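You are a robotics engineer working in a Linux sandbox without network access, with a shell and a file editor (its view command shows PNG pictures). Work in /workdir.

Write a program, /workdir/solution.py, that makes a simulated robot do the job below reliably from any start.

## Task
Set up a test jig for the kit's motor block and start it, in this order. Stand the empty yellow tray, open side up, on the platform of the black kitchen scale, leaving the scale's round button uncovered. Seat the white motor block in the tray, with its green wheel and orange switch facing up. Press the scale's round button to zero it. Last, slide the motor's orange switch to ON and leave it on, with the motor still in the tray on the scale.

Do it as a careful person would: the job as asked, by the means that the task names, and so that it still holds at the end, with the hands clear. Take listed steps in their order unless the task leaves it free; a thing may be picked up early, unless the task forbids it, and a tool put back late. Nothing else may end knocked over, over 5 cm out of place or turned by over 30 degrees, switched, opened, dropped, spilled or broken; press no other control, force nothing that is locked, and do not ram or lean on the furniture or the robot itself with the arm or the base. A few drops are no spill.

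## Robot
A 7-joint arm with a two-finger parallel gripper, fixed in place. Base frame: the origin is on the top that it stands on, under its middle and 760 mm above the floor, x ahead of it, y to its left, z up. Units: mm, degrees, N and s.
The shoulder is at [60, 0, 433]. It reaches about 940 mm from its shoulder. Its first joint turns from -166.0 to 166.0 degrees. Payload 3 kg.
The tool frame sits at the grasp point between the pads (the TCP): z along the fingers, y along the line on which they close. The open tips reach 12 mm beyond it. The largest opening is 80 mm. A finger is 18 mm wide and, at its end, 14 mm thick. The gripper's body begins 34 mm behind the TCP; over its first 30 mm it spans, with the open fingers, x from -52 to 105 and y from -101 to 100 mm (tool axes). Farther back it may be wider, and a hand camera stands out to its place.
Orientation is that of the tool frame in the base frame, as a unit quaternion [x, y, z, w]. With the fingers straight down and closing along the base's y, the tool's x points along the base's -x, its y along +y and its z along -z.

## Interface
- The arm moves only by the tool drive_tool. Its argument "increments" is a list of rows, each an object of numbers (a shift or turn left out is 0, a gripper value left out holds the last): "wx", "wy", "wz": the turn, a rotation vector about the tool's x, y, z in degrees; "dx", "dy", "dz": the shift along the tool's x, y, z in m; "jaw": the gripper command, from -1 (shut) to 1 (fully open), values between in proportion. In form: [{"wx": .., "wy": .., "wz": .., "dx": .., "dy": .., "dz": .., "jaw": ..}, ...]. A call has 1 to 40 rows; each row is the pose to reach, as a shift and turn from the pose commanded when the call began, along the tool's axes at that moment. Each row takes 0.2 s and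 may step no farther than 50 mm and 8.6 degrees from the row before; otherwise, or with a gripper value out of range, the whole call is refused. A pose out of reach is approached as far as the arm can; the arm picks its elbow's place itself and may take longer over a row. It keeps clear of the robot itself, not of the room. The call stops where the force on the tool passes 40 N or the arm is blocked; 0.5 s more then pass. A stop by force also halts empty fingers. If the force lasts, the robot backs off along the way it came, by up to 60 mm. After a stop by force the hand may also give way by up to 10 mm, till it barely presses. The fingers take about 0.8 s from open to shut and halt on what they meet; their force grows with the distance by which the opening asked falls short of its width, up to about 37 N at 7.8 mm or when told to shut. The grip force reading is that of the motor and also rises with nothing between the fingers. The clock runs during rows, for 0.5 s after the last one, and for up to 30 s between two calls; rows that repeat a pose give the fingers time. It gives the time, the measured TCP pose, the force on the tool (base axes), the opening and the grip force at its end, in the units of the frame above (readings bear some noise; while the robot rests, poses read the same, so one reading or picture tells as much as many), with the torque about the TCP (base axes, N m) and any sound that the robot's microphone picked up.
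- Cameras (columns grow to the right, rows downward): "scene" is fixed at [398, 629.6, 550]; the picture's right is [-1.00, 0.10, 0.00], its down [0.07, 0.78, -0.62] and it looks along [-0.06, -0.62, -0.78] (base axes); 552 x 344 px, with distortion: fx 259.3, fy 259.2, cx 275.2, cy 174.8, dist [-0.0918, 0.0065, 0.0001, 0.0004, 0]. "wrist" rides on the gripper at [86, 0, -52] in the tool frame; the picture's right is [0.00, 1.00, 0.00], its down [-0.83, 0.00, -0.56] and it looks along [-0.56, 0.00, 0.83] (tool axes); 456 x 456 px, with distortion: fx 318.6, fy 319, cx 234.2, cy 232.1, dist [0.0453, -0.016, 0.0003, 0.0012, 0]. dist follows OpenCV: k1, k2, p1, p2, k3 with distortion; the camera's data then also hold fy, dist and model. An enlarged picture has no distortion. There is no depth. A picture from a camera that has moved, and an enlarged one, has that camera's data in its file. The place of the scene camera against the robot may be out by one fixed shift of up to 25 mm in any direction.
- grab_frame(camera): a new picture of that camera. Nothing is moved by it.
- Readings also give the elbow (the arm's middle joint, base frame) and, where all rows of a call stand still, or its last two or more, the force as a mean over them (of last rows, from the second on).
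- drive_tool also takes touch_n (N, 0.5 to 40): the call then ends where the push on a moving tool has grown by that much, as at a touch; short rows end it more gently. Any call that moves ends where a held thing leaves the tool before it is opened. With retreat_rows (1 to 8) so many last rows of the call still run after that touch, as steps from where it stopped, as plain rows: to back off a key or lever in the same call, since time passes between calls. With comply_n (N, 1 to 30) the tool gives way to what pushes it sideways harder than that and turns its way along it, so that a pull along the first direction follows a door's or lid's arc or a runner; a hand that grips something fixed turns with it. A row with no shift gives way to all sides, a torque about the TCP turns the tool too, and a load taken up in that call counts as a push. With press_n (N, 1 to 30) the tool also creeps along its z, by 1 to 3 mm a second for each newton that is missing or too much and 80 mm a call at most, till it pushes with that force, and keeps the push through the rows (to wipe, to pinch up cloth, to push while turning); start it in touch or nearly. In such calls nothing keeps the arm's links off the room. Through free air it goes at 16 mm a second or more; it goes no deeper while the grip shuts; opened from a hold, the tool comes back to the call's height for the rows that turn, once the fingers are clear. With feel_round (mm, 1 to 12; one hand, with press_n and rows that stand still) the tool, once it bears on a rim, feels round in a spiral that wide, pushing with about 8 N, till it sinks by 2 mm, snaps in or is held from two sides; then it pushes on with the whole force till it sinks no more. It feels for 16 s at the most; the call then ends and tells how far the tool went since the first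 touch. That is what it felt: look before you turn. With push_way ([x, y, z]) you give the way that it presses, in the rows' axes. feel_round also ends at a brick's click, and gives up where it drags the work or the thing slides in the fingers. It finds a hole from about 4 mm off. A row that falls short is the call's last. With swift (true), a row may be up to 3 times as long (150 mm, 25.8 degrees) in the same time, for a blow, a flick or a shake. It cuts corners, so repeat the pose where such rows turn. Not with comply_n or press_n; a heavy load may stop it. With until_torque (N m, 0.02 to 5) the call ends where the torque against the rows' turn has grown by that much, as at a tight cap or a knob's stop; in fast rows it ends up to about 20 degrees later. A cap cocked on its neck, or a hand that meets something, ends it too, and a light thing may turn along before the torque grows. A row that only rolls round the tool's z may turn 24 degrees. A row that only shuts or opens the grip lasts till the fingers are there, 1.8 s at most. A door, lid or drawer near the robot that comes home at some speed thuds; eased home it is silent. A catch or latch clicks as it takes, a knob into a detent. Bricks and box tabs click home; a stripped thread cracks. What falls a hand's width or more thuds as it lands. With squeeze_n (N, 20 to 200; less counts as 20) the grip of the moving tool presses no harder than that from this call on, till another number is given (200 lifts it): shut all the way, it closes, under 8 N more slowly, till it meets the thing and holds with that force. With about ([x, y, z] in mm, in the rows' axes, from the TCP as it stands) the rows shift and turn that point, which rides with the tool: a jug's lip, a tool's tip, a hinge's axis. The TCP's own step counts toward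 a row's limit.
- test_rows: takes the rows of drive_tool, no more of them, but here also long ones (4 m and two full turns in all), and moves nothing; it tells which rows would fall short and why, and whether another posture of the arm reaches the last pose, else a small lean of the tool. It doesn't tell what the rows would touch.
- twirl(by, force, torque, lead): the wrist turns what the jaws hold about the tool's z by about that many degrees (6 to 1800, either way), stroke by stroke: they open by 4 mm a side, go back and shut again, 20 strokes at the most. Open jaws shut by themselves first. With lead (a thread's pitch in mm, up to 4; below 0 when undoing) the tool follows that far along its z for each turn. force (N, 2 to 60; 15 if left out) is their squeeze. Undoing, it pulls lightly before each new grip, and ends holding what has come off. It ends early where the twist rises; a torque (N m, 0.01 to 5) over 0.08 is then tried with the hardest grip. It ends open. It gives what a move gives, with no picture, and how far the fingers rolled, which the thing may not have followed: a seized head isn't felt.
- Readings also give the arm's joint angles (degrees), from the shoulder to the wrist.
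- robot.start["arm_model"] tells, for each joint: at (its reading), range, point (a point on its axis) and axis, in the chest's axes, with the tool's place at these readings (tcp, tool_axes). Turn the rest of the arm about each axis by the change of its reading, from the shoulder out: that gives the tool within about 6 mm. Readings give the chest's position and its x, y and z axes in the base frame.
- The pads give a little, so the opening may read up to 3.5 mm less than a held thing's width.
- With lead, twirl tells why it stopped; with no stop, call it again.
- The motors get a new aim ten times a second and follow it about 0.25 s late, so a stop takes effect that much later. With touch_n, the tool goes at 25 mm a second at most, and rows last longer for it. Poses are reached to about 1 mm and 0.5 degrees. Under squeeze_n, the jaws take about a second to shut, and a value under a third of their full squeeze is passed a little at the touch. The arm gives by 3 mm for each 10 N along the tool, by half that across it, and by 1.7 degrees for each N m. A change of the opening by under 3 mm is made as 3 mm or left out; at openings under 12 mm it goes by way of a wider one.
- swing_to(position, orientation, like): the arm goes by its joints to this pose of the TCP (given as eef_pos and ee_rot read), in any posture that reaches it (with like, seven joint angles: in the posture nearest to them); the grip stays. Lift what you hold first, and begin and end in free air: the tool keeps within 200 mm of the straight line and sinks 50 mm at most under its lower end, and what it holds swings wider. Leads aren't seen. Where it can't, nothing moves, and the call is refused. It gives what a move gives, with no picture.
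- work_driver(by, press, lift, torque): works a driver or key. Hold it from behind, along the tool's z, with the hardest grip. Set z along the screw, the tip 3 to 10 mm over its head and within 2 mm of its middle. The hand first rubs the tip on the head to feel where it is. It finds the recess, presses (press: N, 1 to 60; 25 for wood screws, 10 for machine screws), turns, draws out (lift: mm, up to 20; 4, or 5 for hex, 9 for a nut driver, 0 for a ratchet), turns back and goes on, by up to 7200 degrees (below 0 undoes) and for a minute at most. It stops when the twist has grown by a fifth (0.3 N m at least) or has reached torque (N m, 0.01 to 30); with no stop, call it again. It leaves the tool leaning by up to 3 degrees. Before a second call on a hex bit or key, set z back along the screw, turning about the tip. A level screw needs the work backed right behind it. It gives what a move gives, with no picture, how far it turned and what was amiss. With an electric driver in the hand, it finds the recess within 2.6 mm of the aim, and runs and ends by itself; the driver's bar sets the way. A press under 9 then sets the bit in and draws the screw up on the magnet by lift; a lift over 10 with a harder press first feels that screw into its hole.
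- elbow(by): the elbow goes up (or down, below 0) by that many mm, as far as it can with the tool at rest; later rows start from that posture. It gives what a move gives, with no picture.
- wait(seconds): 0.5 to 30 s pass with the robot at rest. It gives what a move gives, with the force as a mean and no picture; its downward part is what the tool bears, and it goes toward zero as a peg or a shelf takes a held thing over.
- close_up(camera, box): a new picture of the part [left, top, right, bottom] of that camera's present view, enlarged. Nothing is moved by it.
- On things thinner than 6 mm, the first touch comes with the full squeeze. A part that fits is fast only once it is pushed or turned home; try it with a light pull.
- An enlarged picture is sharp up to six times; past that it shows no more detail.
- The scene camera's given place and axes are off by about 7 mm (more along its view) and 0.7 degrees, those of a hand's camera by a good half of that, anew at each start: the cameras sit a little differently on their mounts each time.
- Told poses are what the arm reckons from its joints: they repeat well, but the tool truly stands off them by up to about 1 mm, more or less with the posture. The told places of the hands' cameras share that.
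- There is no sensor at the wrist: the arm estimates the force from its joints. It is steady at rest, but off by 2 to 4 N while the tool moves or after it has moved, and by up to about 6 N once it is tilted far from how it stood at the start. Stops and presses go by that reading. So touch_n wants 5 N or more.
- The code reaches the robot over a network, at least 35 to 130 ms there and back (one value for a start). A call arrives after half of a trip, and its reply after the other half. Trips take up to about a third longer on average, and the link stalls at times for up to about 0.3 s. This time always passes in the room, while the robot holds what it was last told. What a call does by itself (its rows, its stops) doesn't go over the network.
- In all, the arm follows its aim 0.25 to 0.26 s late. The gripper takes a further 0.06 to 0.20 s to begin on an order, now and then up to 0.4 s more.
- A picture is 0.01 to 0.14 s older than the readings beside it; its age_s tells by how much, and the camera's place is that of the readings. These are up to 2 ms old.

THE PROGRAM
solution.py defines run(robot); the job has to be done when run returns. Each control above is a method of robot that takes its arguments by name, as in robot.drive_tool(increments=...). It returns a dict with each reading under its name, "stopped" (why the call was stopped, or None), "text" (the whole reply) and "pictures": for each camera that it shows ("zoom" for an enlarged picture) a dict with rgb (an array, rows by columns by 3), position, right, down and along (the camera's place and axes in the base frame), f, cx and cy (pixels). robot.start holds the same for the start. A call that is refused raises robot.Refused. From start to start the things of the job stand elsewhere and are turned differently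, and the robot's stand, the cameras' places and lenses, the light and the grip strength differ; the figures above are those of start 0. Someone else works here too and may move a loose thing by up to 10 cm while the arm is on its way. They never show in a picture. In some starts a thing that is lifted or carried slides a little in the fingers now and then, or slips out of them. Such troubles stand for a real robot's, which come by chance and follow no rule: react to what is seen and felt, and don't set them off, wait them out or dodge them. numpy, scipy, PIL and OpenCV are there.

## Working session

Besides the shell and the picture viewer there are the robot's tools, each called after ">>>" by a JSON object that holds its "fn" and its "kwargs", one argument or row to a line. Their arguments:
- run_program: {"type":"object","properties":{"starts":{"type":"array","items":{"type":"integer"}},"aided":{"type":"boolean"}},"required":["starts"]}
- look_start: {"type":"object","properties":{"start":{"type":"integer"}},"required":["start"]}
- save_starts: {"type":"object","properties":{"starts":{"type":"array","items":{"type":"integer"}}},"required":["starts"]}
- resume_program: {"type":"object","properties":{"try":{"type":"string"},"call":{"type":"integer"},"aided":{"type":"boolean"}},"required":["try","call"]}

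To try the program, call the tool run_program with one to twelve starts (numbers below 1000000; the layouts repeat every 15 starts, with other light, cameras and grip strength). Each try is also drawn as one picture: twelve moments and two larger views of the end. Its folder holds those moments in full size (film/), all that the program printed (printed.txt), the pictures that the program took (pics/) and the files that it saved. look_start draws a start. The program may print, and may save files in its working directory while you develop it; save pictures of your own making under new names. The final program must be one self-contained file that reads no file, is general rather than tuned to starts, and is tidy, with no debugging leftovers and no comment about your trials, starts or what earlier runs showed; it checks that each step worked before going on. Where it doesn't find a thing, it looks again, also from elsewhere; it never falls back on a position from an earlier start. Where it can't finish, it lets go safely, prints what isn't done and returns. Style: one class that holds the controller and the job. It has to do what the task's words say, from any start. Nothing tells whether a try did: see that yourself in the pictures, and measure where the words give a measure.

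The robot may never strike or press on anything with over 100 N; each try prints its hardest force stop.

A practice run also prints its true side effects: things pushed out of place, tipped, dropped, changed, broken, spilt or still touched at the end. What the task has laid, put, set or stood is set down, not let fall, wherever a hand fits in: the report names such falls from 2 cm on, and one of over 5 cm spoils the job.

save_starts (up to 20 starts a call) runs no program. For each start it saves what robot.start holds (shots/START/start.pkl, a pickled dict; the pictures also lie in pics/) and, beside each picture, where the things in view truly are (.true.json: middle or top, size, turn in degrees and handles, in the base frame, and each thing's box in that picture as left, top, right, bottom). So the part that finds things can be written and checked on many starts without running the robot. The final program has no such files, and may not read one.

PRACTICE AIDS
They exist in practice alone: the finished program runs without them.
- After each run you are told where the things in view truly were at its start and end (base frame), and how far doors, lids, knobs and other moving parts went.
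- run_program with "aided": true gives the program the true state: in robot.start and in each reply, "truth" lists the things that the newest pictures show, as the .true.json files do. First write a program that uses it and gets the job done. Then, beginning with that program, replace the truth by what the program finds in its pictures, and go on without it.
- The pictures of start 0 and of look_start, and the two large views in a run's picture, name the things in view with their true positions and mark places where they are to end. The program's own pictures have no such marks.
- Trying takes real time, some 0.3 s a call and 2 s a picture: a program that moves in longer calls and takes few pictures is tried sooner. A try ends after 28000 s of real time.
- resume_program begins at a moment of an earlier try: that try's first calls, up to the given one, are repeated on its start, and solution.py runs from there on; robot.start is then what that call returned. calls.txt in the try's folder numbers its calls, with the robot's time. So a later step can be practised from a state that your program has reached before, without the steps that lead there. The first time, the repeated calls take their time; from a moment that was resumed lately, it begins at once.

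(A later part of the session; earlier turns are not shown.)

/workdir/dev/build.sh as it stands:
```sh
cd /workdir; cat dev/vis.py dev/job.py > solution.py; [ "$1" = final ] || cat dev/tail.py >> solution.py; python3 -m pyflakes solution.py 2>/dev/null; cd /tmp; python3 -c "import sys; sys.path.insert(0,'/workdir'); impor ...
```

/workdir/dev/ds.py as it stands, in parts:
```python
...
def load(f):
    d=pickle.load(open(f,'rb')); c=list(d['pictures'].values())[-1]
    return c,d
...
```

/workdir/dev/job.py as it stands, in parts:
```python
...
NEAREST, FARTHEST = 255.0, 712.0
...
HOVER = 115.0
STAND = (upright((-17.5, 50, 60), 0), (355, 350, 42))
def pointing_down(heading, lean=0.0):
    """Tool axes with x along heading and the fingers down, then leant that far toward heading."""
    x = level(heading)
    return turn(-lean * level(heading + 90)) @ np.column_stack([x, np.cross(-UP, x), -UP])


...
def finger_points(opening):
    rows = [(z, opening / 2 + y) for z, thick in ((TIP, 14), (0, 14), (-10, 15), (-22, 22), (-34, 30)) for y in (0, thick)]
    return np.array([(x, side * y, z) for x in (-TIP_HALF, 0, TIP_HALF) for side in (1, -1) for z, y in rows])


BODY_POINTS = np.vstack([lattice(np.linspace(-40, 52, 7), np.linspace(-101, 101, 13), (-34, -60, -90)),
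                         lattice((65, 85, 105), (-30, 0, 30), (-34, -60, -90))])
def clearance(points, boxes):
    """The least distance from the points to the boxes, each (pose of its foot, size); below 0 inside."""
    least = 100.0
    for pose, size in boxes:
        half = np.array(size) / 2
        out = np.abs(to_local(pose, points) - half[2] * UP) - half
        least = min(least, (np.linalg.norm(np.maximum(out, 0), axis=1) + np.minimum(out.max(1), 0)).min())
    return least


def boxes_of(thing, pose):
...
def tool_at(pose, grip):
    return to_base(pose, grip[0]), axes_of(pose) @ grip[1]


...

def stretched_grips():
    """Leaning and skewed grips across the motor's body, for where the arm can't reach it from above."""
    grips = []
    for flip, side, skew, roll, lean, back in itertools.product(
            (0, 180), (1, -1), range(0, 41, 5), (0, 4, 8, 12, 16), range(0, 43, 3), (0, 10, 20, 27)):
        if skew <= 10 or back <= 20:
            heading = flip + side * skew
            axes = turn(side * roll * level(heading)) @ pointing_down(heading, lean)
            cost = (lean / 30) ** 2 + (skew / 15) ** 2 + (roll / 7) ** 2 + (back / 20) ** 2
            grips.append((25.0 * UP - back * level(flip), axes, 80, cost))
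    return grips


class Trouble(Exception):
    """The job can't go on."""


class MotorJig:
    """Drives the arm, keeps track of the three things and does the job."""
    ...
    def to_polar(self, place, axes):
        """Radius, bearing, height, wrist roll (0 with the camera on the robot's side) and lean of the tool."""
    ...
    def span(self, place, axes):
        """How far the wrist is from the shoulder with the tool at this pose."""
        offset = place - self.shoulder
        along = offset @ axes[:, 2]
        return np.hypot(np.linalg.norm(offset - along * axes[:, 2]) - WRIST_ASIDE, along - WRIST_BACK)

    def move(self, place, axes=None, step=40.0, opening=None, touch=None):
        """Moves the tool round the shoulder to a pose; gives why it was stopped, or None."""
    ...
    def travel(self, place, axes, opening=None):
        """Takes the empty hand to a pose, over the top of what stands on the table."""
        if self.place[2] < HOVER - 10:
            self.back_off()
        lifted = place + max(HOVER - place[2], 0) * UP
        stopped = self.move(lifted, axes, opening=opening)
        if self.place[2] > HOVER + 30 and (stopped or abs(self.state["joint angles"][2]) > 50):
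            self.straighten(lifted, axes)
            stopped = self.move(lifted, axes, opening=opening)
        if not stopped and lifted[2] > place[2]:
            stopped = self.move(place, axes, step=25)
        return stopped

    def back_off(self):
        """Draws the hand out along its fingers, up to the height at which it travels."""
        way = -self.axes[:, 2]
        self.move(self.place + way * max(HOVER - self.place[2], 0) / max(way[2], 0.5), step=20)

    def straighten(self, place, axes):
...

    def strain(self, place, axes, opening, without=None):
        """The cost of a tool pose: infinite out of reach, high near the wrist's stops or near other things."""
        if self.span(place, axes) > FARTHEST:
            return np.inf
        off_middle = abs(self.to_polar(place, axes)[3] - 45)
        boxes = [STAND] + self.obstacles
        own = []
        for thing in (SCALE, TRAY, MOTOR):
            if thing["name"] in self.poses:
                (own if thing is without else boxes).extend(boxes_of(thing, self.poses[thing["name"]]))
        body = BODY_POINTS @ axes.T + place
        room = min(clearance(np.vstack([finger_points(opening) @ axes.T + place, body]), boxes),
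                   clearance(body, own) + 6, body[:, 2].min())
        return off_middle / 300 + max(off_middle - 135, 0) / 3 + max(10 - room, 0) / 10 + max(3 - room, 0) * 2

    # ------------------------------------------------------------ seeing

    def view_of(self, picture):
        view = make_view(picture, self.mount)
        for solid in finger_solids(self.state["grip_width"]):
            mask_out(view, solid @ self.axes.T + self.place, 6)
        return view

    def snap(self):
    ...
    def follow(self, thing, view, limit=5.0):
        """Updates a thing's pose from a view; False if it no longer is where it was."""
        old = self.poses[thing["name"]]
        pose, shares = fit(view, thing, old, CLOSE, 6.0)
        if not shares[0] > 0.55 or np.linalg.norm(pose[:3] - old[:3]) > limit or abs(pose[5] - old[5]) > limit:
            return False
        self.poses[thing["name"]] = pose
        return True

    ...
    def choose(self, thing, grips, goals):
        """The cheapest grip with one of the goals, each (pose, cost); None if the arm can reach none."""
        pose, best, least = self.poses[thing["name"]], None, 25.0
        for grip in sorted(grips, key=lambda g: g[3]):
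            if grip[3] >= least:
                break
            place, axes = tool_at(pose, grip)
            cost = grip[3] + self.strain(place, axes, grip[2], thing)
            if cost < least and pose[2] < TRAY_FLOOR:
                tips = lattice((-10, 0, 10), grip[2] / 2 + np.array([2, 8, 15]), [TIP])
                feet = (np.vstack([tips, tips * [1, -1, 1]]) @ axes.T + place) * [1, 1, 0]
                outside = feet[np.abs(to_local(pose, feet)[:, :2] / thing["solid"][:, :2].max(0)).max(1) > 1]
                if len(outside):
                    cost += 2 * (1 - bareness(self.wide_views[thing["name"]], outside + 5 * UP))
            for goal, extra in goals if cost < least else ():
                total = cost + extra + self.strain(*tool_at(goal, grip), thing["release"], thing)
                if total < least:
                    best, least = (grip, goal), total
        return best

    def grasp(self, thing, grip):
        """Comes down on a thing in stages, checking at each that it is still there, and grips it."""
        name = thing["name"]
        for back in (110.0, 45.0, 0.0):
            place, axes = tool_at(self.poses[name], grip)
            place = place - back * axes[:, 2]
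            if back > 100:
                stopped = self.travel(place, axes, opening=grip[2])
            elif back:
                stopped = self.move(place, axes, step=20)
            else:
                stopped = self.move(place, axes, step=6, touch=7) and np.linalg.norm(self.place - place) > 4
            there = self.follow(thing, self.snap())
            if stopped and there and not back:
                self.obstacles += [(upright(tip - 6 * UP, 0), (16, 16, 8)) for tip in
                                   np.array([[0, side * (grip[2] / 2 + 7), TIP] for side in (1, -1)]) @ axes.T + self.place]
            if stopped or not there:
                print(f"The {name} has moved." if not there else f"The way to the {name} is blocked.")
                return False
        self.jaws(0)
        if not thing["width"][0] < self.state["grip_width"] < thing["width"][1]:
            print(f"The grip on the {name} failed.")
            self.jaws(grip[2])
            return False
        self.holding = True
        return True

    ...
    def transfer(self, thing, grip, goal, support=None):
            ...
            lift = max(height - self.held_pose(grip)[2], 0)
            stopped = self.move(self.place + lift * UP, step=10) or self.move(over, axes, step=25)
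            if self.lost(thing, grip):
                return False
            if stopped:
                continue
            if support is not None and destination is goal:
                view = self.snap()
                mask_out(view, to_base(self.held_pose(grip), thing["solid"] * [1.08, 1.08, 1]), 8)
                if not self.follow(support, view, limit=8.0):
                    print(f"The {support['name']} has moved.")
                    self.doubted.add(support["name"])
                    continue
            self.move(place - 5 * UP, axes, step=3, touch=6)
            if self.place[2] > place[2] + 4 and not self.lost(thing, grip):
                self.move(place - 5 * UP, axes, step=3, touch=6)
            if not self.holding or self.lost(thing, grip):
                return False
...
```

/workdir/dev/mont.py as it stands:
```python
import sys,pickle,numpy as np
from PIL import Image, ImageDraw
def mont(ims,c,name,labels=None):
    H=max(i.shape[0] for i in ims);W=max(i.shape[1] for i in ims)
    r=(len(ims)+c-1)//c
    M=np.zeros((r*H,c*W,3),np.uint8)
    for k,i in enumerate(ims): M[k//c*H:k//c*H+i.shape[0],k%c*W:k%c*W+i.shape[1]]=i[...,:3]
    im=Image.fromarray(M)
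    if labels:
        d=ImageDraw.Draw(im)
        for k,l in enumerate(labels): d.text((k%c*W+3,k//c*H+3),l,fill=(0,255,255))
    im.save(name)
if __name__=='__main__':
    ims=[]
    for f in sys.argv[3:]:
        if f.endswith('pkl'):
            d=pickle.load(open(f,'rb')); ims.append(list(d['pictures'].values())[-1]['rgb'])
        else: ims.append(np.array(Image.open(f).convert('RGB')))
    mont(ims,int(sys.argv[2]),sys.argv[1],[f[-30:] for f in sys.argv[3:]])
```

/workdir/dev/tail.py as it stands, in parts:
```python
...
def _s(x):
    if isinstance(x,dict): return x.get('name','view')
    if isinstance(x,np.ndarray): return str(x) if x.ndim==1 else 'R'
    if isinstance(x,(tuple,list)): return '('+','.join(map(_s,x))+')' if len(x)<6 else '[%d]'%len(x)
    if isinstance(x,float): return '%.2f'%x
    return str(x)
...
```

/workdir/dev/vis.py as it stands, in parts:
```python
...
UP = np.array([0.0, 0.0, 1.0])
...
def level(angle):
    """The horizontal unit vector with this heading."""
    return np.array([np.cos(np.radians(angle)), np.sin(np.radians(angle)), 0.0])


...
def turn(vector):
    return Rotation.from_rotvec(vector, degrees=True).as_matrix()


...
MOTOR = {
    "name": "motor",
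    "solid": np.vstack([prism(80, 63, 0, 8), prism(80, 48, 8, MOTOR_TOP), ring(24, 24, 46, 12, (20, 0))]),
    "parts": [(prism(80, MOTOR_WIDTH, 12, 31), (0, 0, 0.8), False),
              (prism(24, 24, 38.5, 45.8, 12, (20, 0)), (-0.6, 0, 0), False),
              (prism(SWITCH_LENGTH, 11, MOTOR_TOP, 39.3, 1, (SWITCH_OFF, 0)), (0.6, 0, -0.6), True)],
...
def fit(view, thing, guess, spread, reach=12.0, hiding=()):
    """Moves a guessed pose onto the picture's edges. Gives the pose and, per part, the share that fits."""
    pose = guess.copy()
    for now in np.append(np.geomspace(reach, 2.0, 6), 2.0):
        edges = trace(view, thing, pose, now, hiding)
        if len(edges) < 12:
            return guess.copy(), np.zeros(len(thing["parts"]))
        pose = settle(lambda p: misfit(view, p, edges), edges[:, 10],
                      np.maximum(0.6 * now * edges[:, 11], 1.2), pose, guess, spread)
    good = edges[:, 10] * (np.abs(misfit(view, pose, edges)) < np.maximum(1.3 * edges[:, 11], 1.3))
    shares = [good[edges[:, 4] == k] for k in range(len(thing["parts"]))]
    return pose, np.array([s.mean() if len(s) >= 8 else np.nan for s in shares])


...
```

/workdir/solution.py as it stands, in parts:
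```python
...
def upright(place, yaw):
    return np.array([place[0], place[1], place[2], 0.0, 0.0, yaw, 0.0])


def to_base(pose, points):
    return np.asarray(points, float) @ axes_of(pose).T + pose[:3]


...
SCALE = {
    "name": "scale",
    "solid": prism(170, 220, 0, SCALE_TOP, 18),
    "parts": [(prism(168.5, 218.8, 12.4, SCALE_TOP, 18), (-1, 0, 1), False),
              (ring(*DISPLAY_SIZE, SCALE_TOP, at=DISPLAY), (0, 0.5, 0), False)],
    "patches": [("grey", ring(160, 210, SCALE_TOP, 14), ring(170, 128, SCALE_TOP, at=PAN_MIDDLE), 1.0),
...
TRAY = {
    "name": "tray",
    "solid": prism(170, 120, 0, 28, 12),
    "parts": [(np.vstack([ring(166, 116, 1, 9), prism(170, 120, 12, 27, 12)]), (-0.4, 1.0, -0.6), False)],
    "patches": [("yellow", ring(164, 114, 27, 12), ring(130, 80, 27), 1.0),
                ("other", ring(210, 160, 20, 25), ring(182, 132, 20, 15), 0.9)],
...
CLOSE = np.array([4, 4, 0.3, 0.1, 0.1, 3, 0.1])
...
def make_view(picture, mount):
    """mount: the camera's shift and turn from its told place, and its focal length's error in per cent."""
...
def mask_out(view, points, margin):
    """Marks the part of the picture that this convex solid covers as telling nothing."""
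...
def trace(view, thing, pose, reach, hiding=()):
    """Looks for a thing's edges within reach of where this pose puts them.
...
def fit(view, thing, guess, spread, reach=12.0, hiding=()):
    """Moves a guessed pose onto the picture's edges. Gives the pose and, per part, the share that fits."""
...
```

```bash
cd /workdir; sed -i "s/if isinstance(x,float): return '%.2f'%x/if isinstance(x,float): return '%.2f'%x\n    if isinstance(x,str): return x[:22]+x[22:][8:24]/" dev/tail.py; cut -c1-210 runs/007_start30/log.txt | sed -E 's/ F\[[^]]*\]//' | tail -n 42 | grep -v 'snap\|recognise\|measure' | cut -c1-170; grep -n -B4 -A12 'left the' runs/007_start31/log.txt | cut -c1-200 | head -8; ls runs/007_start30/pics | grep png | tr '\n' ' '
```

```text
choose motor [9000] (([564.5 513.8   0.    0.    0.  307.6   0. ],0.0),([543.1 534.8   0.    0.    0.  307.6   0. ],0.2619233),([521.7 555.8   0.    0.    0.  307.6   0. 
  move [585.  579.6 120.9] R opening=80 -> None | t126 p[585.2 579.5 120.8] w80.0 q[ 42  61   9  76 -56  29 -74] 
  follow motor view -> True [638.6 590.1   0.1  -0.   -0.  307.5  -0. ]
  move [616.8 586.4  64.3] R step=20 -> None | t127 p[617.2 586.2  65.5] w80.0 q[ 42  74   9  60 -53  31 -79] 
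  follow motor view -> True [638.1 589.8   0.5  -0.   -0.  307.4  -0.1]
  move [638.  589.8  25.5] R step=6 touch=7 -> stopped in row 8: the force on the tool changed by as much as was asked; the commanded pose now lies on the row's line, as 
  follow motor view -> True [641.6 591.8   0.8   0.   -0.1 306.9  -0.1]
 grasp motor ([ 0.  0. 25.],R,80,10.86) -> False 
transfer motor ([ 0.  0. 25.],R,80,10.86) [564.5 513.8   0.    0.    0.  307.6   0. ] -> False 
  move [589.7 581.8 115. ] step=20 -> None | t132 p[588.7 581.1 113.4] w80.0 q[ 42  62   8  74 -55  29 -74] 
  move [612.7 561.  175. ] R opening=80 -> None | t136 p[612.4 561.  175.1] w80.0 q[ 39  62  11  60 -11  55   5] 
locate motor -> [641.3 591.2   0.1  -0.    0.  307.4  -0. ] 
choose motor [18] (([308.3 257.8  22.2   0.    0.   46.7   0. ],0.00),([308.3 257.8  22.2   0.    0.  226.7   0. ],0.00)) -> None 
resting_places -> (([564.9 513.4   0.    0.    0.  307.4   0. ],0.0),([543.5 534.5   0.    0.    0.  307.4   0. ],0.12762094),([586.2 492.4   0.    0.    0.  307.4   0. ]
choose motor [9000] (([564.9 513.4   0.    0.    0.  307.4   0. ],0.0),([543.5 534.5   0.    0.    0.  307.4   0. ],0.12762094),([586.2 492.4   0.    0.    0.  307.4   0.
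  move [634.4 532.3 121.7] R opening=80 -> None | t142 p[635.  533.  122.4] w80.0 q[36 60  9 80 28 19 82] 
  follow motor view -> True [639.8 591.   -0.    0.   -0.  307.3  -0. ]
  move [640.5 562.2  64.5] R step=20 -> None | t143 p[640.7 561.4  64.4] w80.0 q[39 73  7 64 26 22 86] 
  follow motor view -> True [639.7 591.2   0.1   0.    0.  307.2  -0. ]
  move [645.7 583.3  25.1] R step=6 touch=7 -> stopped in row 8: the force on the tool changed by as much as was asked; the commanded pose now lies on the row's line, as 
  follow motor view -> True [640.2 591.    0.2   0.   -0.  307.1  -0.1]
 grasp motor ([10. -0. 25.],R,80,7.89) -> False 
transfer motor ([10. -0. 25.],R,80,7.89) [607.6 471.4   0.    0.    0.  307.4   0. ] -> False 
  move [632.7 537.1 115. ] step=20 -> None | t148 p[633.9 535.8 113.9] w80.0 q[36 62  9 78 29 19 83] 
  move [611.3 560.1 174.4] R opening=80 -> None | t152 p[610.9 560.5 175.1] w80.0 q[ 39  61  10  62 -11  53   4] 
locate motor -> [641.1 590.8   0.1  -0.    0.  307.2  -0. ] 
choose motor [18] (([308.3 257.8  22.2   0.    0.   46.7   0. ],0.00),([308.3 257.8  22.2   0.    0.  226.7   0. ],0.00)) -> None 
resting_places -> (([564.9 513.4   0.    0.    0.  307.2   0. ],0.0),([543.5 534.4   0.    0.    0.  307.2   0. ],0.22439504),([586.3 492.3   0.    0.    0.  307.2   0. ]
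choose motor [9000] (([564.9 513.4   0.    0.    0.  307.2   0. ],0.0),([543.5 534.4   0.    0.    0.  307.2   0. ],0.22439504),([586.3 492.3   0.    0.    0.  307.2   0.
move [610.9 560.5 175.1] step=20 -> None | t154 p[610.8 560.5 175.1] w80.0 q[ 39  61  10  62 -11  53   5] 
33-  follow tray view -> True [559.9 445.6   0.6   0.   -0.1  16.7   0. ]
34-  jaws 0 -> None | t25 p[576.9 389.9  24.1] w2.8 F[ 0.2 -1.   2.2] q[ 48  58 -10  95  18  28   9] 
35- grasp tray ([  0. -58.  23.],R,34,0.00) -> True 
36- carry_height tray [381.  326.1  17.9   0.    0.  404.6   0. ] -> 58.99 
37: move [576.9 389.9  82.1] step=10 -> stopped in row 6: the held thing left the tool; the commanded pose is now the measured one | t26 p[576.8 390.2  75.4] w0.0 F[-0.8 -0.6 -1.1] q[ 49  51 -12 100  
38- jaws 24.00 -> None | t28 p[576.5 390.   75.5] w23.9 F[-0.5 -0.7 -1.3] q[ 49  51 -12 100  17  31  10] 
39-transfer tray ([  0. -58.  23.],R,34,0.00) [381.  326.1  17.9   0.    0.  404.6   0. ] support=scale -> False 
40-  move [576.3 390.1 115. ] step=20 -> None | t29 p[576.6 389.7 114.5] w23.9 F[-0.4  0.  -0.7] q[ 49  46 -13 102  16  34  10] 
000_scene.png 000_wrist.png 003_wrist.png 005_wrist.png 008_wrist.png 011_wrist.png 013_wrist.png 016_wrist.png 018_wrist.png 020_wrist.png 023_wrist.png 025_wrist.png 030_wrist.png 039_wrist.png 042_wrist.png 044_wrist.png 046_wrist.png 049_wrist.png 054_wrist.png 062_wrist.png 065_wrist.png 067_wrist.png 069_wrist.png 072_wrist.png 077_wrist.png 083_wrist.png 086_wrist.png 089_wrist.png 091_wrist.png 093_wrist.png 097_wrist.png 100_wrist.png 102_wrist.png 104_wrist.png 108_wrist.png 110_wrist.png 113_wrist.png 115_wrist.png 119_wrist.png 
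```

```bash
cd /workdir; cat > dev/rp.py <<'E'
import sys,json; sys.path.insert(0,'/workdir'); sys.path.insert(0,'/workdir/dev')
import os; os.chdir('/tmp')
from solution import *
os.chdir('/workdir')
from PIL import Image
from mont import mont
np.set_printoptions(linewidth=220,suppress=True,precision=2)
def pic(run,n):
    j=json.load(open(f'runs/{run}/pics/{n:03d}_wrist.json')); j={k:(np.array(v) if isinstance(v,list) else v) for k,v in j.items()}
    j['rgb']=np.array(Image.open(f'runs/{run}/pics/{n:03d}_wrist.png').convert('RGB')); return j
def overlay(v,raw,items,reach=2.0):
    im=raw.copy(); im[v['free']==0]//=2
    for th,pose in items:
        for e in trace(v,th,pose,reach):
            ok=e[10]>0.5 and abs(e[9])<max(1.3*e[11],1.3)
            cv2.circle(im,tuple(e[5:7].round().astype(int).tolist()),1,(0,255,0) if ok else (255,0,255),-1)
    return im
E
cat runs/007_start30/pics/030_wrist.json | head -c 700; cat > /tmp/t.py <<'E'
import sys; sys.path.insert(0,'/workdir/dev')
from rp import *
ims=[]
for n,p in ((30,(351.6,215.1)),(54,(350,215.9)),(77,(349.3,216.2))):
    c=pic('007_start30',n); v=make_view(c,np.array([5.7,-1.9,1.2,0,.6,-.3,.1]))
    mask_out(v,to_base(upright((309,256.8,59),45.8),TRAY['solid']*[1.08,1.08,1]),8)
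    S=upright((296,269,0),225.8); P,sh=fit(v,SCALE,S,CLOSE,6.); print(P,sh); ims.append(overlay(v,c['rgb'],[(SCALE,S)]))
mont(ims,3,'/tmp/a.png')
E
python3 /tmp/t.py
```

```text
{"position": [291.7, 153.1, 132.6], "right": [-0.7221, 0.6917, 0.0061], "down": [0.5722, 0.5924, 0.5671], "along": [0.3886, 0.413, -0.8236], "f": 318.6, "cx": 234.2, "cy": 232.1, "fy": 319.0, "dist": [0.0453, -0.016, 0.0003, 0.0012, 0], "model": "radial", "age_s": 0.117}[295.73 268.45  -0.    -0.    -0.   225.84   0.  ] [0.94  nan]
[295.96 268.8    0.     0.    -0.   225.87   0.  ] [ 1. nan]
[296.  269.    0.    0.    0.  225.8   0. ] [0. 0.]
```

View /tmp/a.png

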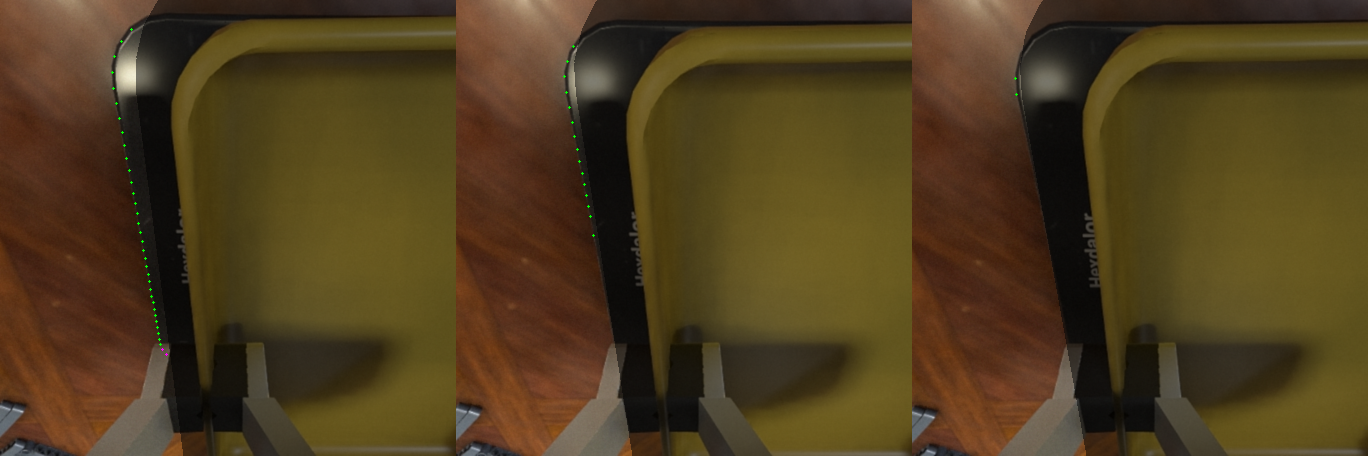

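```bash
cd /workdir; python3 - <<'E'
s=open('/workdir/dev/vis.py').read()
s=s.replace('''return guess.copy(), np.zeros(len(thing["parts"]))''','''return guess.copy(), np.full(len(thing["parts"]), np.nan)''')
s=s.replace('''Gives the pose and, per part, the share that fits."""''','''

    Gives the pose and, for each part, the share of its outline that fits (nan if it doesn't show).
    """''').replace("edges. \n","edges.\n")
open('/workdir/dev/vis.py','w').write(s)
s=open('/workdir/dev/job.py').read()
def rep(a,b):
    global s
    assert a in s,a
    s=s.replace(a,b)
rep("    least = 100.0\n","    least = np.inf\n")
rep('''        """Updates a thing's pose from a view; False if it no longer is where it was."""''','''        """Updates a thing's pose from a view; False if it no longer is where it was, None if it can't be told."""''')
rep('''        if not shares[0] > 0.55 or''','''        if np.isnan(shares[0]):
            return None
        if shares[0] < 0.55 or''')
rep('''thing["solid"] * [1.08, 1.08, 1]), 8)
                if not self.follow(support, view, limit=8.0):''','''thing["solid"]), 8)
                if self.follow(support, view, limit=8.0) is False:''')
a=s.index('def stretched_grips'); b=s.index('class Trouble')
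s=s[:a]+'''def stretched_grips():
    """Leaning and skewed grips across the motor's body, for where the arm can't reach it from above."""
    grips = []
    for end, side, skew, roll, lean, back in itertools.product(
            (0, 180), (1, -1), range(0, 31, 5), (0, 4, 8, 12), range(0, 43, 3), (0, 10, 20, 27)):
        if skew <= 10 or back <= 20:
            heading = end + side * skew
            cost = (lean / 30) ** 2 + (skew / 15) ** 2 + (roll / 7) ** 2 + (back / 20) ** 2
            place = (25.0 + roll / 6) * UP - back * level(end)
            for axes in (pointing_down(heading, lean), pointing_down(heading + 180, -lean)):
                grips.append((place, turn(side * roll * level(heading)) @ axes, 80, cost))
    return grips


'''+s[b:]
rep('''        body = BODY_POINTS @ axes.T + place
        room = min(clearance(np.vstack([finger_points(opening) @ axes.T + place, body]), boxes),
                   clearance(body, own) + 6, body[:, 2].min())
''','''        hand = np.vstack([finger_points(opening), BODY_POINTS]) @ axes.T + place
        room = min(clearance(hand, boxes), hand[:, 2].min())
        if without is not None and place is not None and np.linalg.norm(place - self.poses[without["name"]][:3]) < 100:
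            room = min(room, clearance(hand, own) + 2)
''')
rep('''            place = place - back * axes[:, 2]
''','''            place = place + back * UP
''')
rep('''        """Draws the hand out along its fingers, up to the height at which it travels."""
        way = -self.axes[:, 2]
        self.move(self.place + way * max(HOVER - self.place[2], 0) / max(way[2], 0.5), step=20)
''','''        """Raises the hand to the height at which it travels."""
        if self.place[2] < HOVER - 10:
            self.move(self.place + (HOVER - self.place[2]) * UP, step=20)
''')
rep('''        if self.place[2] < HOVER - 10:
            self.back_off()
''','''        self.back_off()
''')
rep("None, 25.0","None, 30.0")
# strain: the gripped thing counts where it lies, but not at the goal
a=s.index('    def strain('); b=s.index('    # ------------------------------------------------------------ seeing')
s=s[:a]+'''    def strain(self, place, axes, opening, carried=None):
        """The cost of a tool pose: infinite out of reach, high near the wrist's stops or near anything."""
        if self.span(place, axes) > FARTHEST:
            return np.inf
        boxes = [STAND] + self.obstacles
        for thing in (SCALE, TRAY, MOTOR):
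            if thing is not carried and thing["name"] in self.poses:
                boxes += boxes_of(thing, self.poses[thing["name"]])
        hand = np.vstack([finger_points(opening), BODY_POINTS]) @ axes.T + place
        room = min(clearance(hand, boxes), hand[:, 2].min())
        off_middle = abs(self.to_polar(place, axes)[3] - 45)
        return off_middle / 300 + max(off_middle - 140, 0) / 2 + max(10 - room, 0) / 10 + max(3 - room, 0) * 2

'''+s[b:]
rep("self.strain(place, axes, grip[2], thing)","self.strain(place, axes, grip[2])")
open('/workdir/dev/job.py','w').write(s)
E
bash dev/build.sh; cat > /tmp/t.py <<'E'
import sys; sys.path.insert(0,'/workdir/dev')
from rp import *
import pickle,time,types
import solution as S
r=types.SimpleNamespace(start=pickle.load(open('shots/0/start.pkl','rb')))
J=MotorJig(r); S.bareness=lambda *a:1.0; J.wide_views['motor']=None
G=stretched_grips()
for rad in (780,800,820,840,850,860,870,880):
    o=[]
    for al in (0,30,60,80,90,-80,-60,-30):
        c=np.array([60,0,0])+rad*level(45); J.poses={'motor':upright(c,45+al)}
        pl=J.choose(MOTOR,G,[(upright(np.array([60,0,0])+720*level(45),45+al),0)])
        if pl is None: o.append('   -    ')
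        else:
            p,R=tool_at(J.poses['motor'],pl[0]); o.append('%4.1f+%3.1f'%(pl[0][3],J.strain(p,R,80)))
    print(rad,*o)
E
time python3 /tmp/t.py
```

```text
780  0.0+0.2  0.0+0.1  0.1+0.2  0.3+0.3  0.3+0.4  0.3+0.4  0.1+0.4  0.0+0.3
800  0.2+0.3  0.2+0.2  0.6+0.2  1.8+0.5  2.5+0.8  1.6+0.7  0.6+0.5  0.2+0.4
820  0.5+0.3  0.6+0.2  1.7+0.3  6.1+0.7  6.7+4.9  4.8+0.9  1.9+0.5  0.6+0.4
840  1.1+0.4  1.8+0.2  5.2+4.3    -        -        -      4.3+0.7  1.4+0.5
850  1.5+0.6  2.7+0.3    -        -        -        -      7.0+3.2  2.3+0.5
860  2.2+0.6  5.5+1.3    -        -        -        -        -      3.4+0.5
870  3.5+0.6    -        -        -        -        -        -        -    
880    -        -        -        -        -        -        -        -    
real	0m14.827s
user	0m14.932s
sys	0m0.040s
```

>>> {"fn": "run_program", "kwargs": {
  "starts": [30,32,33,34,35,36]
}}

```text
start 30: the program ran to its end; ended at 166 s after 119 calls; force stops 0; side effects: none; picture: runs/008_start30/film.png
truly, at the start (base frame, mm): spares tray middle [463.0, 410.0, 14.0], turned 56.0 degrees; kitchen scale pan top [310.0, 256.0, 18.0], turned -135.0 degrees; kit motor middle [638.0, 587.0, 16.0], turned -58.0 degrees; spares tray top [463.0, 410.0, 4.0], turned 56.0 degrees; kitchen scale tare button middle [197.0, 291.0, 19.0], slid to -0.0 (shut 0.0, open 2.0); motor switch middle [623.0, 611.0, 36.0], slid to 0.0 (shut 0.0, open 12.0)
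truly, at the end (base frame, mm): spares tray middle [310.0, 257.0, 32.0], turned 46.0 degrees; kitchen scale pan top [310.0, 256.0, 18.0], turned -135.0 degrees; kit motor middle [638.0, 587.0, 16.0], turned -58.0 degrees; spares tray top [310.0, 257.0, 22.0], turned 46.0 degrees; motor switch middle [623.0, 611.0, 36.0], slid to 0.0 (shut 0.0, open 12.0); motor rotor middle [648.0, 570.0, 42.0], turned to 0.0 degrees (shut 0.0, open 360.0); narrow panel middle [700.0, 431.0, 4.0], turned -123.0 degrees; pencil middle [905.0, 566.0, 4.0], turned -55.0 degrees; wide panel middle [639.0, 289.0, 4.0], turned -90.0 degrees; fifteen-hole beam middle [627.0, 228.0, 4.0], turned -175.0 degrees; nine-hole beam middle [946.0, 394.0, 8.0], turned -37.0 degrees; beam tray middle [933.0, 368.0, 14.0], turned -51.0 degrees; fifteen-hole beam middle [629.0, 219.0, 4.0], turned -175.0 degrees; wide panel middle [694.0, 173.0, 4.0], turned -100.0 degrees; seven-hole beam middle [719.0, 173.0, 4.0], turned -100.0 degrees; nine-hole beam middle [726.0, 167.0, 4.0], turned -100.0 degrees
truly, parts that move: kitchen scale tare button slides from 0 (shut) to 2 (open) mm: -0 at the start, -0 to -0 on the way, -0 at the end; motor switch slides from 0 (shut) to 12 (open) mm: 0 at the start, 0 to 0 on the way, 0 at the end; motor rotor turns from 0 (shut) to 360 (open) degrees: 0 at the start, 0 to 0 on the way, 0 at the end
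Done: tray on the scale
The motor has moved.
The motor has moved.
The motor has moved.
The motor has moved.
The motor has moved.
The motor has moved.
The motor has moved.
The motor has moved.
The motor has moved.
The motor has moved.
Stopped: the motor doesn't stay in the tray. Not done: motor in the tray, scale zeroed, motor switched on.

start 32: the program ran to its end; ended at 156 s after 112 calls; force stops 0; side effects: none; picture: runs/008_start32/film.png
truly, at the start (base frame, mm): spares tray middle [472.0, 464.0, 14.0], turned 133.0 degrees; kitchen scale pan top [345.0, 291.0, 18.0], turned -135.0 degrees; kit motor middle [654.0, 554.0, 16.0], turned 175.0 degrees; spares tray top [472.0, 464.0, 4.0], turned 133.0 degrees; kitchen scale tare button middle [233.0, 326.0, 19.0], slid to -0.0 (shut 0.0, open 2.0); motor switch middle [682.0, 551.0, 36.0], slid to 0.0 (shut 0.0, open 12.0); kitchen scale middle [332.0, 304.0, 9.0], turned -135.0 degrees; wing section front right panel middle [336.0, 95.0, 4.0], turned -160.0 degrees; wing section front left panel middle [419.0, 126.0, 4.0], turned -160.0 degrees; wing section slot beam middle [341.0, 80.0, 4.0], turned -160.0 degrees
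truly, at the end (base frame, mm): spares tray middle [345.0, 291.0, 32.0], turned 44.0 degrees; kitchen scale pan top [345.0, 291.0, 18.0], turned -135.0 degrees; kit motor middle [346.0, 293.0, 38.0], turned 44.0 degrees; spares tray top [345.0, 291.0, 22.0], turned 44.0 degrees; kitchen scale tare button middle [233.0, 326.0, 19.0], slid to -0.0 (shut 0.0, open 2.0); motor switch middle [334.0, 281.0, 58.0], slid to 11.9 (shut 0.0, open 12.0); motor rotor middle [360.0, 307.0, 64.0], turned to 1370.6 degrees (shut 0.0, open 360.0); kitchen scale middle [332.0, 304.0, 9.0], turned -135.0 degrees; wing section front left panel middle [419.0, 126.0, 4.0], turned -160.0 degrees; wing section front right panel middle [336.0, 95.0, 4.0], turned -160.0 degrees; wing section middle panel middle [427.0, 103.0, 4.0], turned -160.0 degrees; wing section slot beam middle [341.0, 80.0, 4.0], turned -160.0 degrees; wing section back left panel middle [438.0, 73.0, 4.0], turned -160.0 degrees; wing section back right panel middle [355.0, 43.0, 4.0], turned -160.0 degrees; wing section end beam middle [302.0, 49.0, 4.0], turned -70.0 degrees; fifteen-hole beam middle [662.0, 263.0, 4.0], turned -175.0 degrees
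truly, parts that move: kitchen scale tare button slides from 0 (shut) to 2 (open) mm: -0 at the start, -0 to 1.6 on the way, -0 at the end; motor switch slides from 0 (shut) to 12 (open) mm: 0 at the start, 0 to 11.9 on the way, 11.9 at the end; motor rotor turns from 0 (shut) to 360 (open) degrees: 0 at the start, 0 to 1370.6 on the way, 1370.6 at the end
Done: tray on the scale
The motor slipped out of the fingers.
The motor slipped out of the fingers.
The motor slipped out of the fingers.
Done: motor in the tray
Done: scale zeroed
Done: motor switched on

start 33: the program ran to its end; ended at 123 s after 75 calls; force stops 0; side effects: none; picture: runs/008_start33/film.png
truly, at the start (base frame, mm): spares tray middle [433.0, 412.0, 14.0], turned -72.0 degrees; kitchen scale pan top [310.0, 256.0, 18.0], turned -135.0 degrees; kit motor middle [586.0, 644.0, 16.0], turned -13.0 degrees; spares tray top [433.0, 412.0, 4.0], turned -72.0 degrees; kitchen scale tare button middle [197.0, 291.0, 19.0], slid to -0.0 (shut 0.0, open 2.0); motor switch middle [559.0, 651.0, 36.0], slid to 0.0 (shut 0.0, open 12.0); wing section left edge pin middle [432.0, 27.0, 4.0], turned -70.0 degrees; eleven-hole beam middle [584.0, 58.0, 4.0], turned 161.0 degrees; wing section back left panel middle [403.0, 38.0, 4.0], turned -160.0 degrees; wing section middle panel middle [392.0, 68.0, 4.0], turned -160.0 degrees; wing section front left panel middle [383.0, 90.0, 4.0], turned -160.0 degrees; large section long pin middle [551.0, -10.0, 4.0], turned 141.0 degrees; large section long pin middle [541.0, -23.0, 4.0], turned 141.0 degrees; large section long pin middle [531.0, -35.0, 4.0], turned 141.0 degrees; short pin middle [398.0, 4.0, 2.0], turned -157.0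 degrees; large section long pin middle [526.0, -41.0, 4.0], turned 141.0 degrees
truly, at the end (base frame, mm): spares tray middle [310.0, 255.0, 32.0], turned -135.0 degrees; kitchen scale pan top [310.0, 256.0, 18.0], turned -135.0 degrees; kit motor middle [306.0, 253.0, 38.0], turned -134.0 degrees; spares tray top [310.0, 255.0, 22.0], turned -135.0 degrees; kitchen scale tare button middle [197.0, 291.0, 19.0], slid to -0.0 (shut 0.0, open 2.0); motor switch middle [317.0, 265.0, 58.0], slid to 12.0 (shut 0.0, open 12.0); motor rotor middle [292.0, 239.0, 64.0], turned to 1374.2 degrees (shut 0.0, open 360.0); kitchen scale middle [297.0, 269.0, 9.0], turned -135.0 degrees; wing section front left panel middle [383.0, 90.0, 4.0], turned -160.0 degrees; wing section front right panel middle [301.0, 60.0, 4.0], turned -160.0 degrees; wing section middle panel middle [392.0, 68.0, 4.0], turned -160.0 degrees; wing section slot beam middle [306.0, 45.0, 4.0], turned -160.0 degrees; wing section back left panel middle [403.0, 38.0, 4.0], turned -160.0 degrees; wing section back right panel middle [320.0, 8.0, 4.0], turned -160.0 degrees; wing section end beam middle [266.0, 14.0, 4.0], turned -70.0 degrees; fifteen-hole beam middle [627.0, 228.0, 4.0], turned -175.0 degrees
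truly, parts that move: kitchen scale tare button slides from 0 (shut) to 2 (open) mm: -0 at the start, -0 to 1.5 on the way, -0 at the end; motor switch slides from 0 (shut) to 12 (open) mm: 0 at the start, 0 to 12 on the way, 12 at the end; motor rotor turns from 0 (shut) to 360 (open) degrees: -0 at the start, -0 to 1374.2 on the way, 1374.2 at the end
Done: tray on the scale
Done: motor in the tray
Done: scale zeroed
Done: motor switched on

start 34: the program ran to its end; ended at 119 s after 84 calls; force stops 0; side effects: none; picture: runs/008_start34/film.png
truly, at the start (base frame, mm): spares tray middle [634.0, 10.0, 14.0], turned -78.0 degrees; kitchen scale pan top [450.0, -38.0, 18.0], turned 180.0 degrees; kit motor middle [901.0, 11.0, 16.0], turned 156.0 degrees; spares tray top [634.0, 10.0, 4.0], turned -78.0 degrees; kitchen scale tare button middle [395.0, 66.0, 19.0], slid to -0.0 (shut 0.0, open 2.0); motor switch middle [926.0, -1.0, 36.0], slid to 0.0 (shut 0.0, open 12.0); kitchen scale middle [450.0, -20.0, 9.0], turned 180.0 degrees
truly, at the end (base frame, mm): spares tray middle [451.0, -37.0, 32.0], turned -180.0 degrees; kitchen scale pan top [450.0, -38.0, 18.0], turned 180.0 degrees; kit motor middle [449.0, -35.0, 38.0], turned -180.0 degrees; spares tray top [451.0, -37.0, 22.0], turned -180.0 degrees; kitchen scale tare button middle [395.0, 66.0, 19.0], slid to -0.0 (shut 0.0, open 2.0); motor switch middle [465.0, -35.0, 58.0], slid to 12.0 (shut 0.0, open 12.0); motor rotor middle [429.0, -35.0, 64.0], turned to 1482.2 degrees (shut 0.0, open 360.0); kitchen scale middle [450.0, -20.0, 9.0], turned 180.0 degrees; wing section front left panel middle [385.0, -207.0, 4.0], turned 155.0 degrees; wing section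 front right panel middle [305.0, -170.0, 4.0], turned 155.0 degrees; wing section middle panel middle [375.0, -229.0, 4.0], turned 155.0 degrees; wing section back left panel middle [361.0, -258.0, 4.0], turned 155.0 degrees; wing section back right panel middle [281.0, -221.0, 4.0], turned 155.0 degrees; wing section end beam middle [248.0, -179.0, 4.0], turned -115.0 degrees; fifteen-hole beam middle [654.0, -282.0, 4.0], turned 140.0 degrees; fifteen-hole beam middle [650.0, -290.0, 4.0], turned 140.0 degrees
truly, parts that move: kitchen scale tare button slides from 0 (shut) to 2 (open) mm: -0 at the start, -0 to 1.5 on the way, -0 at the end; motor switch slides from 0 (shut) to 12 (open) mm: 0 at the start, 0 to 12 on the way, 12 at the end; motor rotor turns from 0 (shut) to 360 (open) degrees: -0 at the start, -0 to 1482.2 on the way, 1482.2 at the end
Done: tray on the scale
The motor has moved.
Done: motor in the tray
Done: scale zeroed
Done: motor switched on

start 35: the program ran to its end; ended at 101 s after 68 calls; force stops 0; side effects: none; picture: runs/008_start35/film.png
truly, at the start (base frame, mm): spares tray middle [479.0, 423.0, 14.0], turned -90.0 degrees; kitchen scale pan top [310.0, 256.0, 18.0], turned -135.0 degrees; kit motor middle [626.0, 557.0, 16.0], turned -179.0 degrees; spares tray top [479.0, 423.0, 4.0], turned -90.0 degrees; kitchen scale tare button middle [197.0, 291.0, 19.0], slid to -0.0 (shut 0.0, open 2.0); motor switch middle [654.0, 557.0, 36.0], slid to 0.0 (shut 0.0, open 12.0); wing section left edge pin middle [432.0, 27.0, 4.0], turned -70.0 degrees; wing section back left panel middle [403.0, 38.0, 4.0], turned -160.0 degrees; large section long pin middle [526.0, -41.0, 4.0], turned 141.0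 degrees; large section long pin middle [531.0, -35.0, 4.0], turned 141.0 degrees; large section long pin middle [521.0, -47.0, 4.0], turned 141.0 degrees; large section front beam middle [516.0, -53.0, 4.0], turned -129.0 degrees; large section long pin middle [541.0, -23.0, 4.0], turned 141.0 degrees; large section short pin middle [503.0, -63.0, 4.0], turned -39.0 degrees; short pin middle [398.0, 4.0, 2.0], turned -157.0 degrees; large section long pin middle [551.0, -10.0, 4.0], turned 141.0 degrees
truly, at the end (base frame, mm): spares tray middle [311.0, 256.0, 32.0], turned -135.0 degrees; kitchen scale pan top [310.0, 256.0, 18.0], turned -135.0 degrees; kit motor middle [312.0, 261.0, 38.0], turned 46.0 degrees; spares tray top [311.0, 256.0, 22.0], turned -135.0 degrees; kitchen scale tare button middle [197.0, 291.0, 19.0], slid to -0.0 (shut 0.0, open 2.0); motor switch middle [301.0, 249.0, 58.0], slid to 12.0 (shut 0.0, open 12.0); motor rotor middle [326.0, 276.0, 64.0], turned to 1439.0 degrees (shut 0.0, open 360.0); kitchen scale middle [297.0, 269.0, 9.0], turned -135.0 degrees; wing section front left panel middle [383.0, 90.0, 4.0], turned -160.0 degrees; wing section front right panel middle [301.0, 60.0, 4.0], turned -160.0 degrees; wing section middle panel middle [392.0, 68.0, 4.0], turned -160.0 degrees; wing section slot beam middle [306.0, 45.0, 4.0], turned -160.0 degrees; wing section back left panel middle [403.0, 38.0, 4.0], turned -160.0 degrees; wing section back right panel middle [320.0, 8.0, 4.0], turned -160.0 degrees; wing section end beam middle [266.0, 14.0, 4.0], turned -70.0 degrees; fifteen-hole beam middle [627.0, 228.0, 4.0], turned -175.0 degrees
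truly, parts that move: kitchen scale tare button slides from 0 (shut) to 2 (open) mm: -0 at the start, -0 to 1.5 on the way, -0 at the end; motor switch slides from 0 (shut) to 12 (open) mm: 0 at the start, 0 to 12 on the way, 12 at the end; motor rotor turns from 0 (shut) to 360 (open) degrees: 0 at the start, 0 to 1439 on the way, 1439 at the end
Done: tray on the scale
The motor has moved.
Done: motor in the tray
Done: scale zeroed
Done: motor switched on

start 36: the program ran to its end; ended at 97 s after 69 calls; force stops 0; side effects: none; picture: runs/008_start36/film.png
truly, at the start (base frame, mm): spares tray middle [557.0, 383.0, 14.0], turned -129.0 degrees; kitchen scale pan top [345.0, 291.0, 18.0], turned -135.0 degrees; kit motor middle [550.0, 550.0, 16.0], turned -44.0 degrees; spares tray top [557.0, 383.0, 4.0], turned -129.0 degrees; kitchen scale tare button middle [233.0, 326.0, 19.0], slid to -0.0 (shut 0.0, open 2.0); motor switch middle [530.0, 570.0, 36.0], slid to 0.0 (shut 0.0, open 12.0); kitchen scale middle [332.0, 304.0, 9.0], turned -135.0 degrees; wing section front right panel middle [336.0, 95.0, 4.0], turned -160.0 degrees; wing section front left panel middle [419.0, 126.0, 4.0], turned -160.0 degrees; wing section slot beam middle [341.0, 80.0, 4.0], turned -160.0 degrees; wing section long pin middle [341.0, 80.0, 4.0], turned -70.0 degrees; wing section long pin middle [326.0, 75.0, 4.0], turned -70.0 degrees; wing section middle panel middle [427.0, 103.0, 4.0], turned -160.0 degrees; wing section end beam middle [302.0, 49.0, 4.0], turned -70.0 degrees; wing section back right panel middle [355.0, 43.0, 4.0], turned -160.0 degrees; wing section back left panel middle [438.0, 73.0, 4.0], turned -160.0 degrees
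truly, at the end (base frame, mm): spares tray middle [344.0, 292.0, 32.0], turned -135.0 degrees; kitchen scale pan top [345.0, 291.0, 18.0], turned -135.0 degrees; kit motor middle [339.0, 291.0, 38.0], turned -134.0 degrees; spares tray top [344.0, 292.0, 22.0], turned -135.0 degrees; kitchen scale tare button middle [233.0, 326.0, 19.0], slid to -0.0 (shut 0.0, open 2.0); motor switch middle [350.0, 302.0, 58.0], slid to 12.0 (shut 0.0, open 12.0); motor rotor middle [325.0, 276.0, 64.0], turned to 4682.6 degrees (shut 0.0, open 360.0); kitchen scale middle [332.0, 304.0, 9.0], turned -135.0 degrees; wing section front left panel middle [419.0, 126.0, 4.0], turned -160.0 degrees; wing section front right panel middle [336.0, 95.0, 4.0], turned -160.0 degrees; wing section middle panel middle [427.0, 103.0, 4.0], turned -160.0 degrees; wing section slot beam middle [341.0, 80.0, 4.0], turned -160.0 degrees; wing section back left panel middle [438.0, 73.0, 4.0], turned -160.0 degrees; wing section end beam middle [302.0, 49.0, 4.0], turned -70.0 degrees; wing section back right panel middle [355.0, 43.0, 4.0], turned -160.0 degrees; fifteen-hole beam middle [662.0, 263.0, 4.0], turned -175.0 degrees
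truly, parts that move: kitchen scale tare button slides from 0 (shut) to 2 (open) mm: -0 at the start, -0 to 1.5 on the way, -0 at the end; motor switch slides from 0 (shut) to 12 (open) mm: 0 at the start, 0 to 12 on the way, 12 at the end; motor rotor turns from 0 (shut) to 360 (open) degrees: 0 at the start, 0 to 4682.6 on the way, 4682.6 at the end
Done: tray on the scale
Done: motor in the tray
Done: scale zeroed
Done: motor switched on
```

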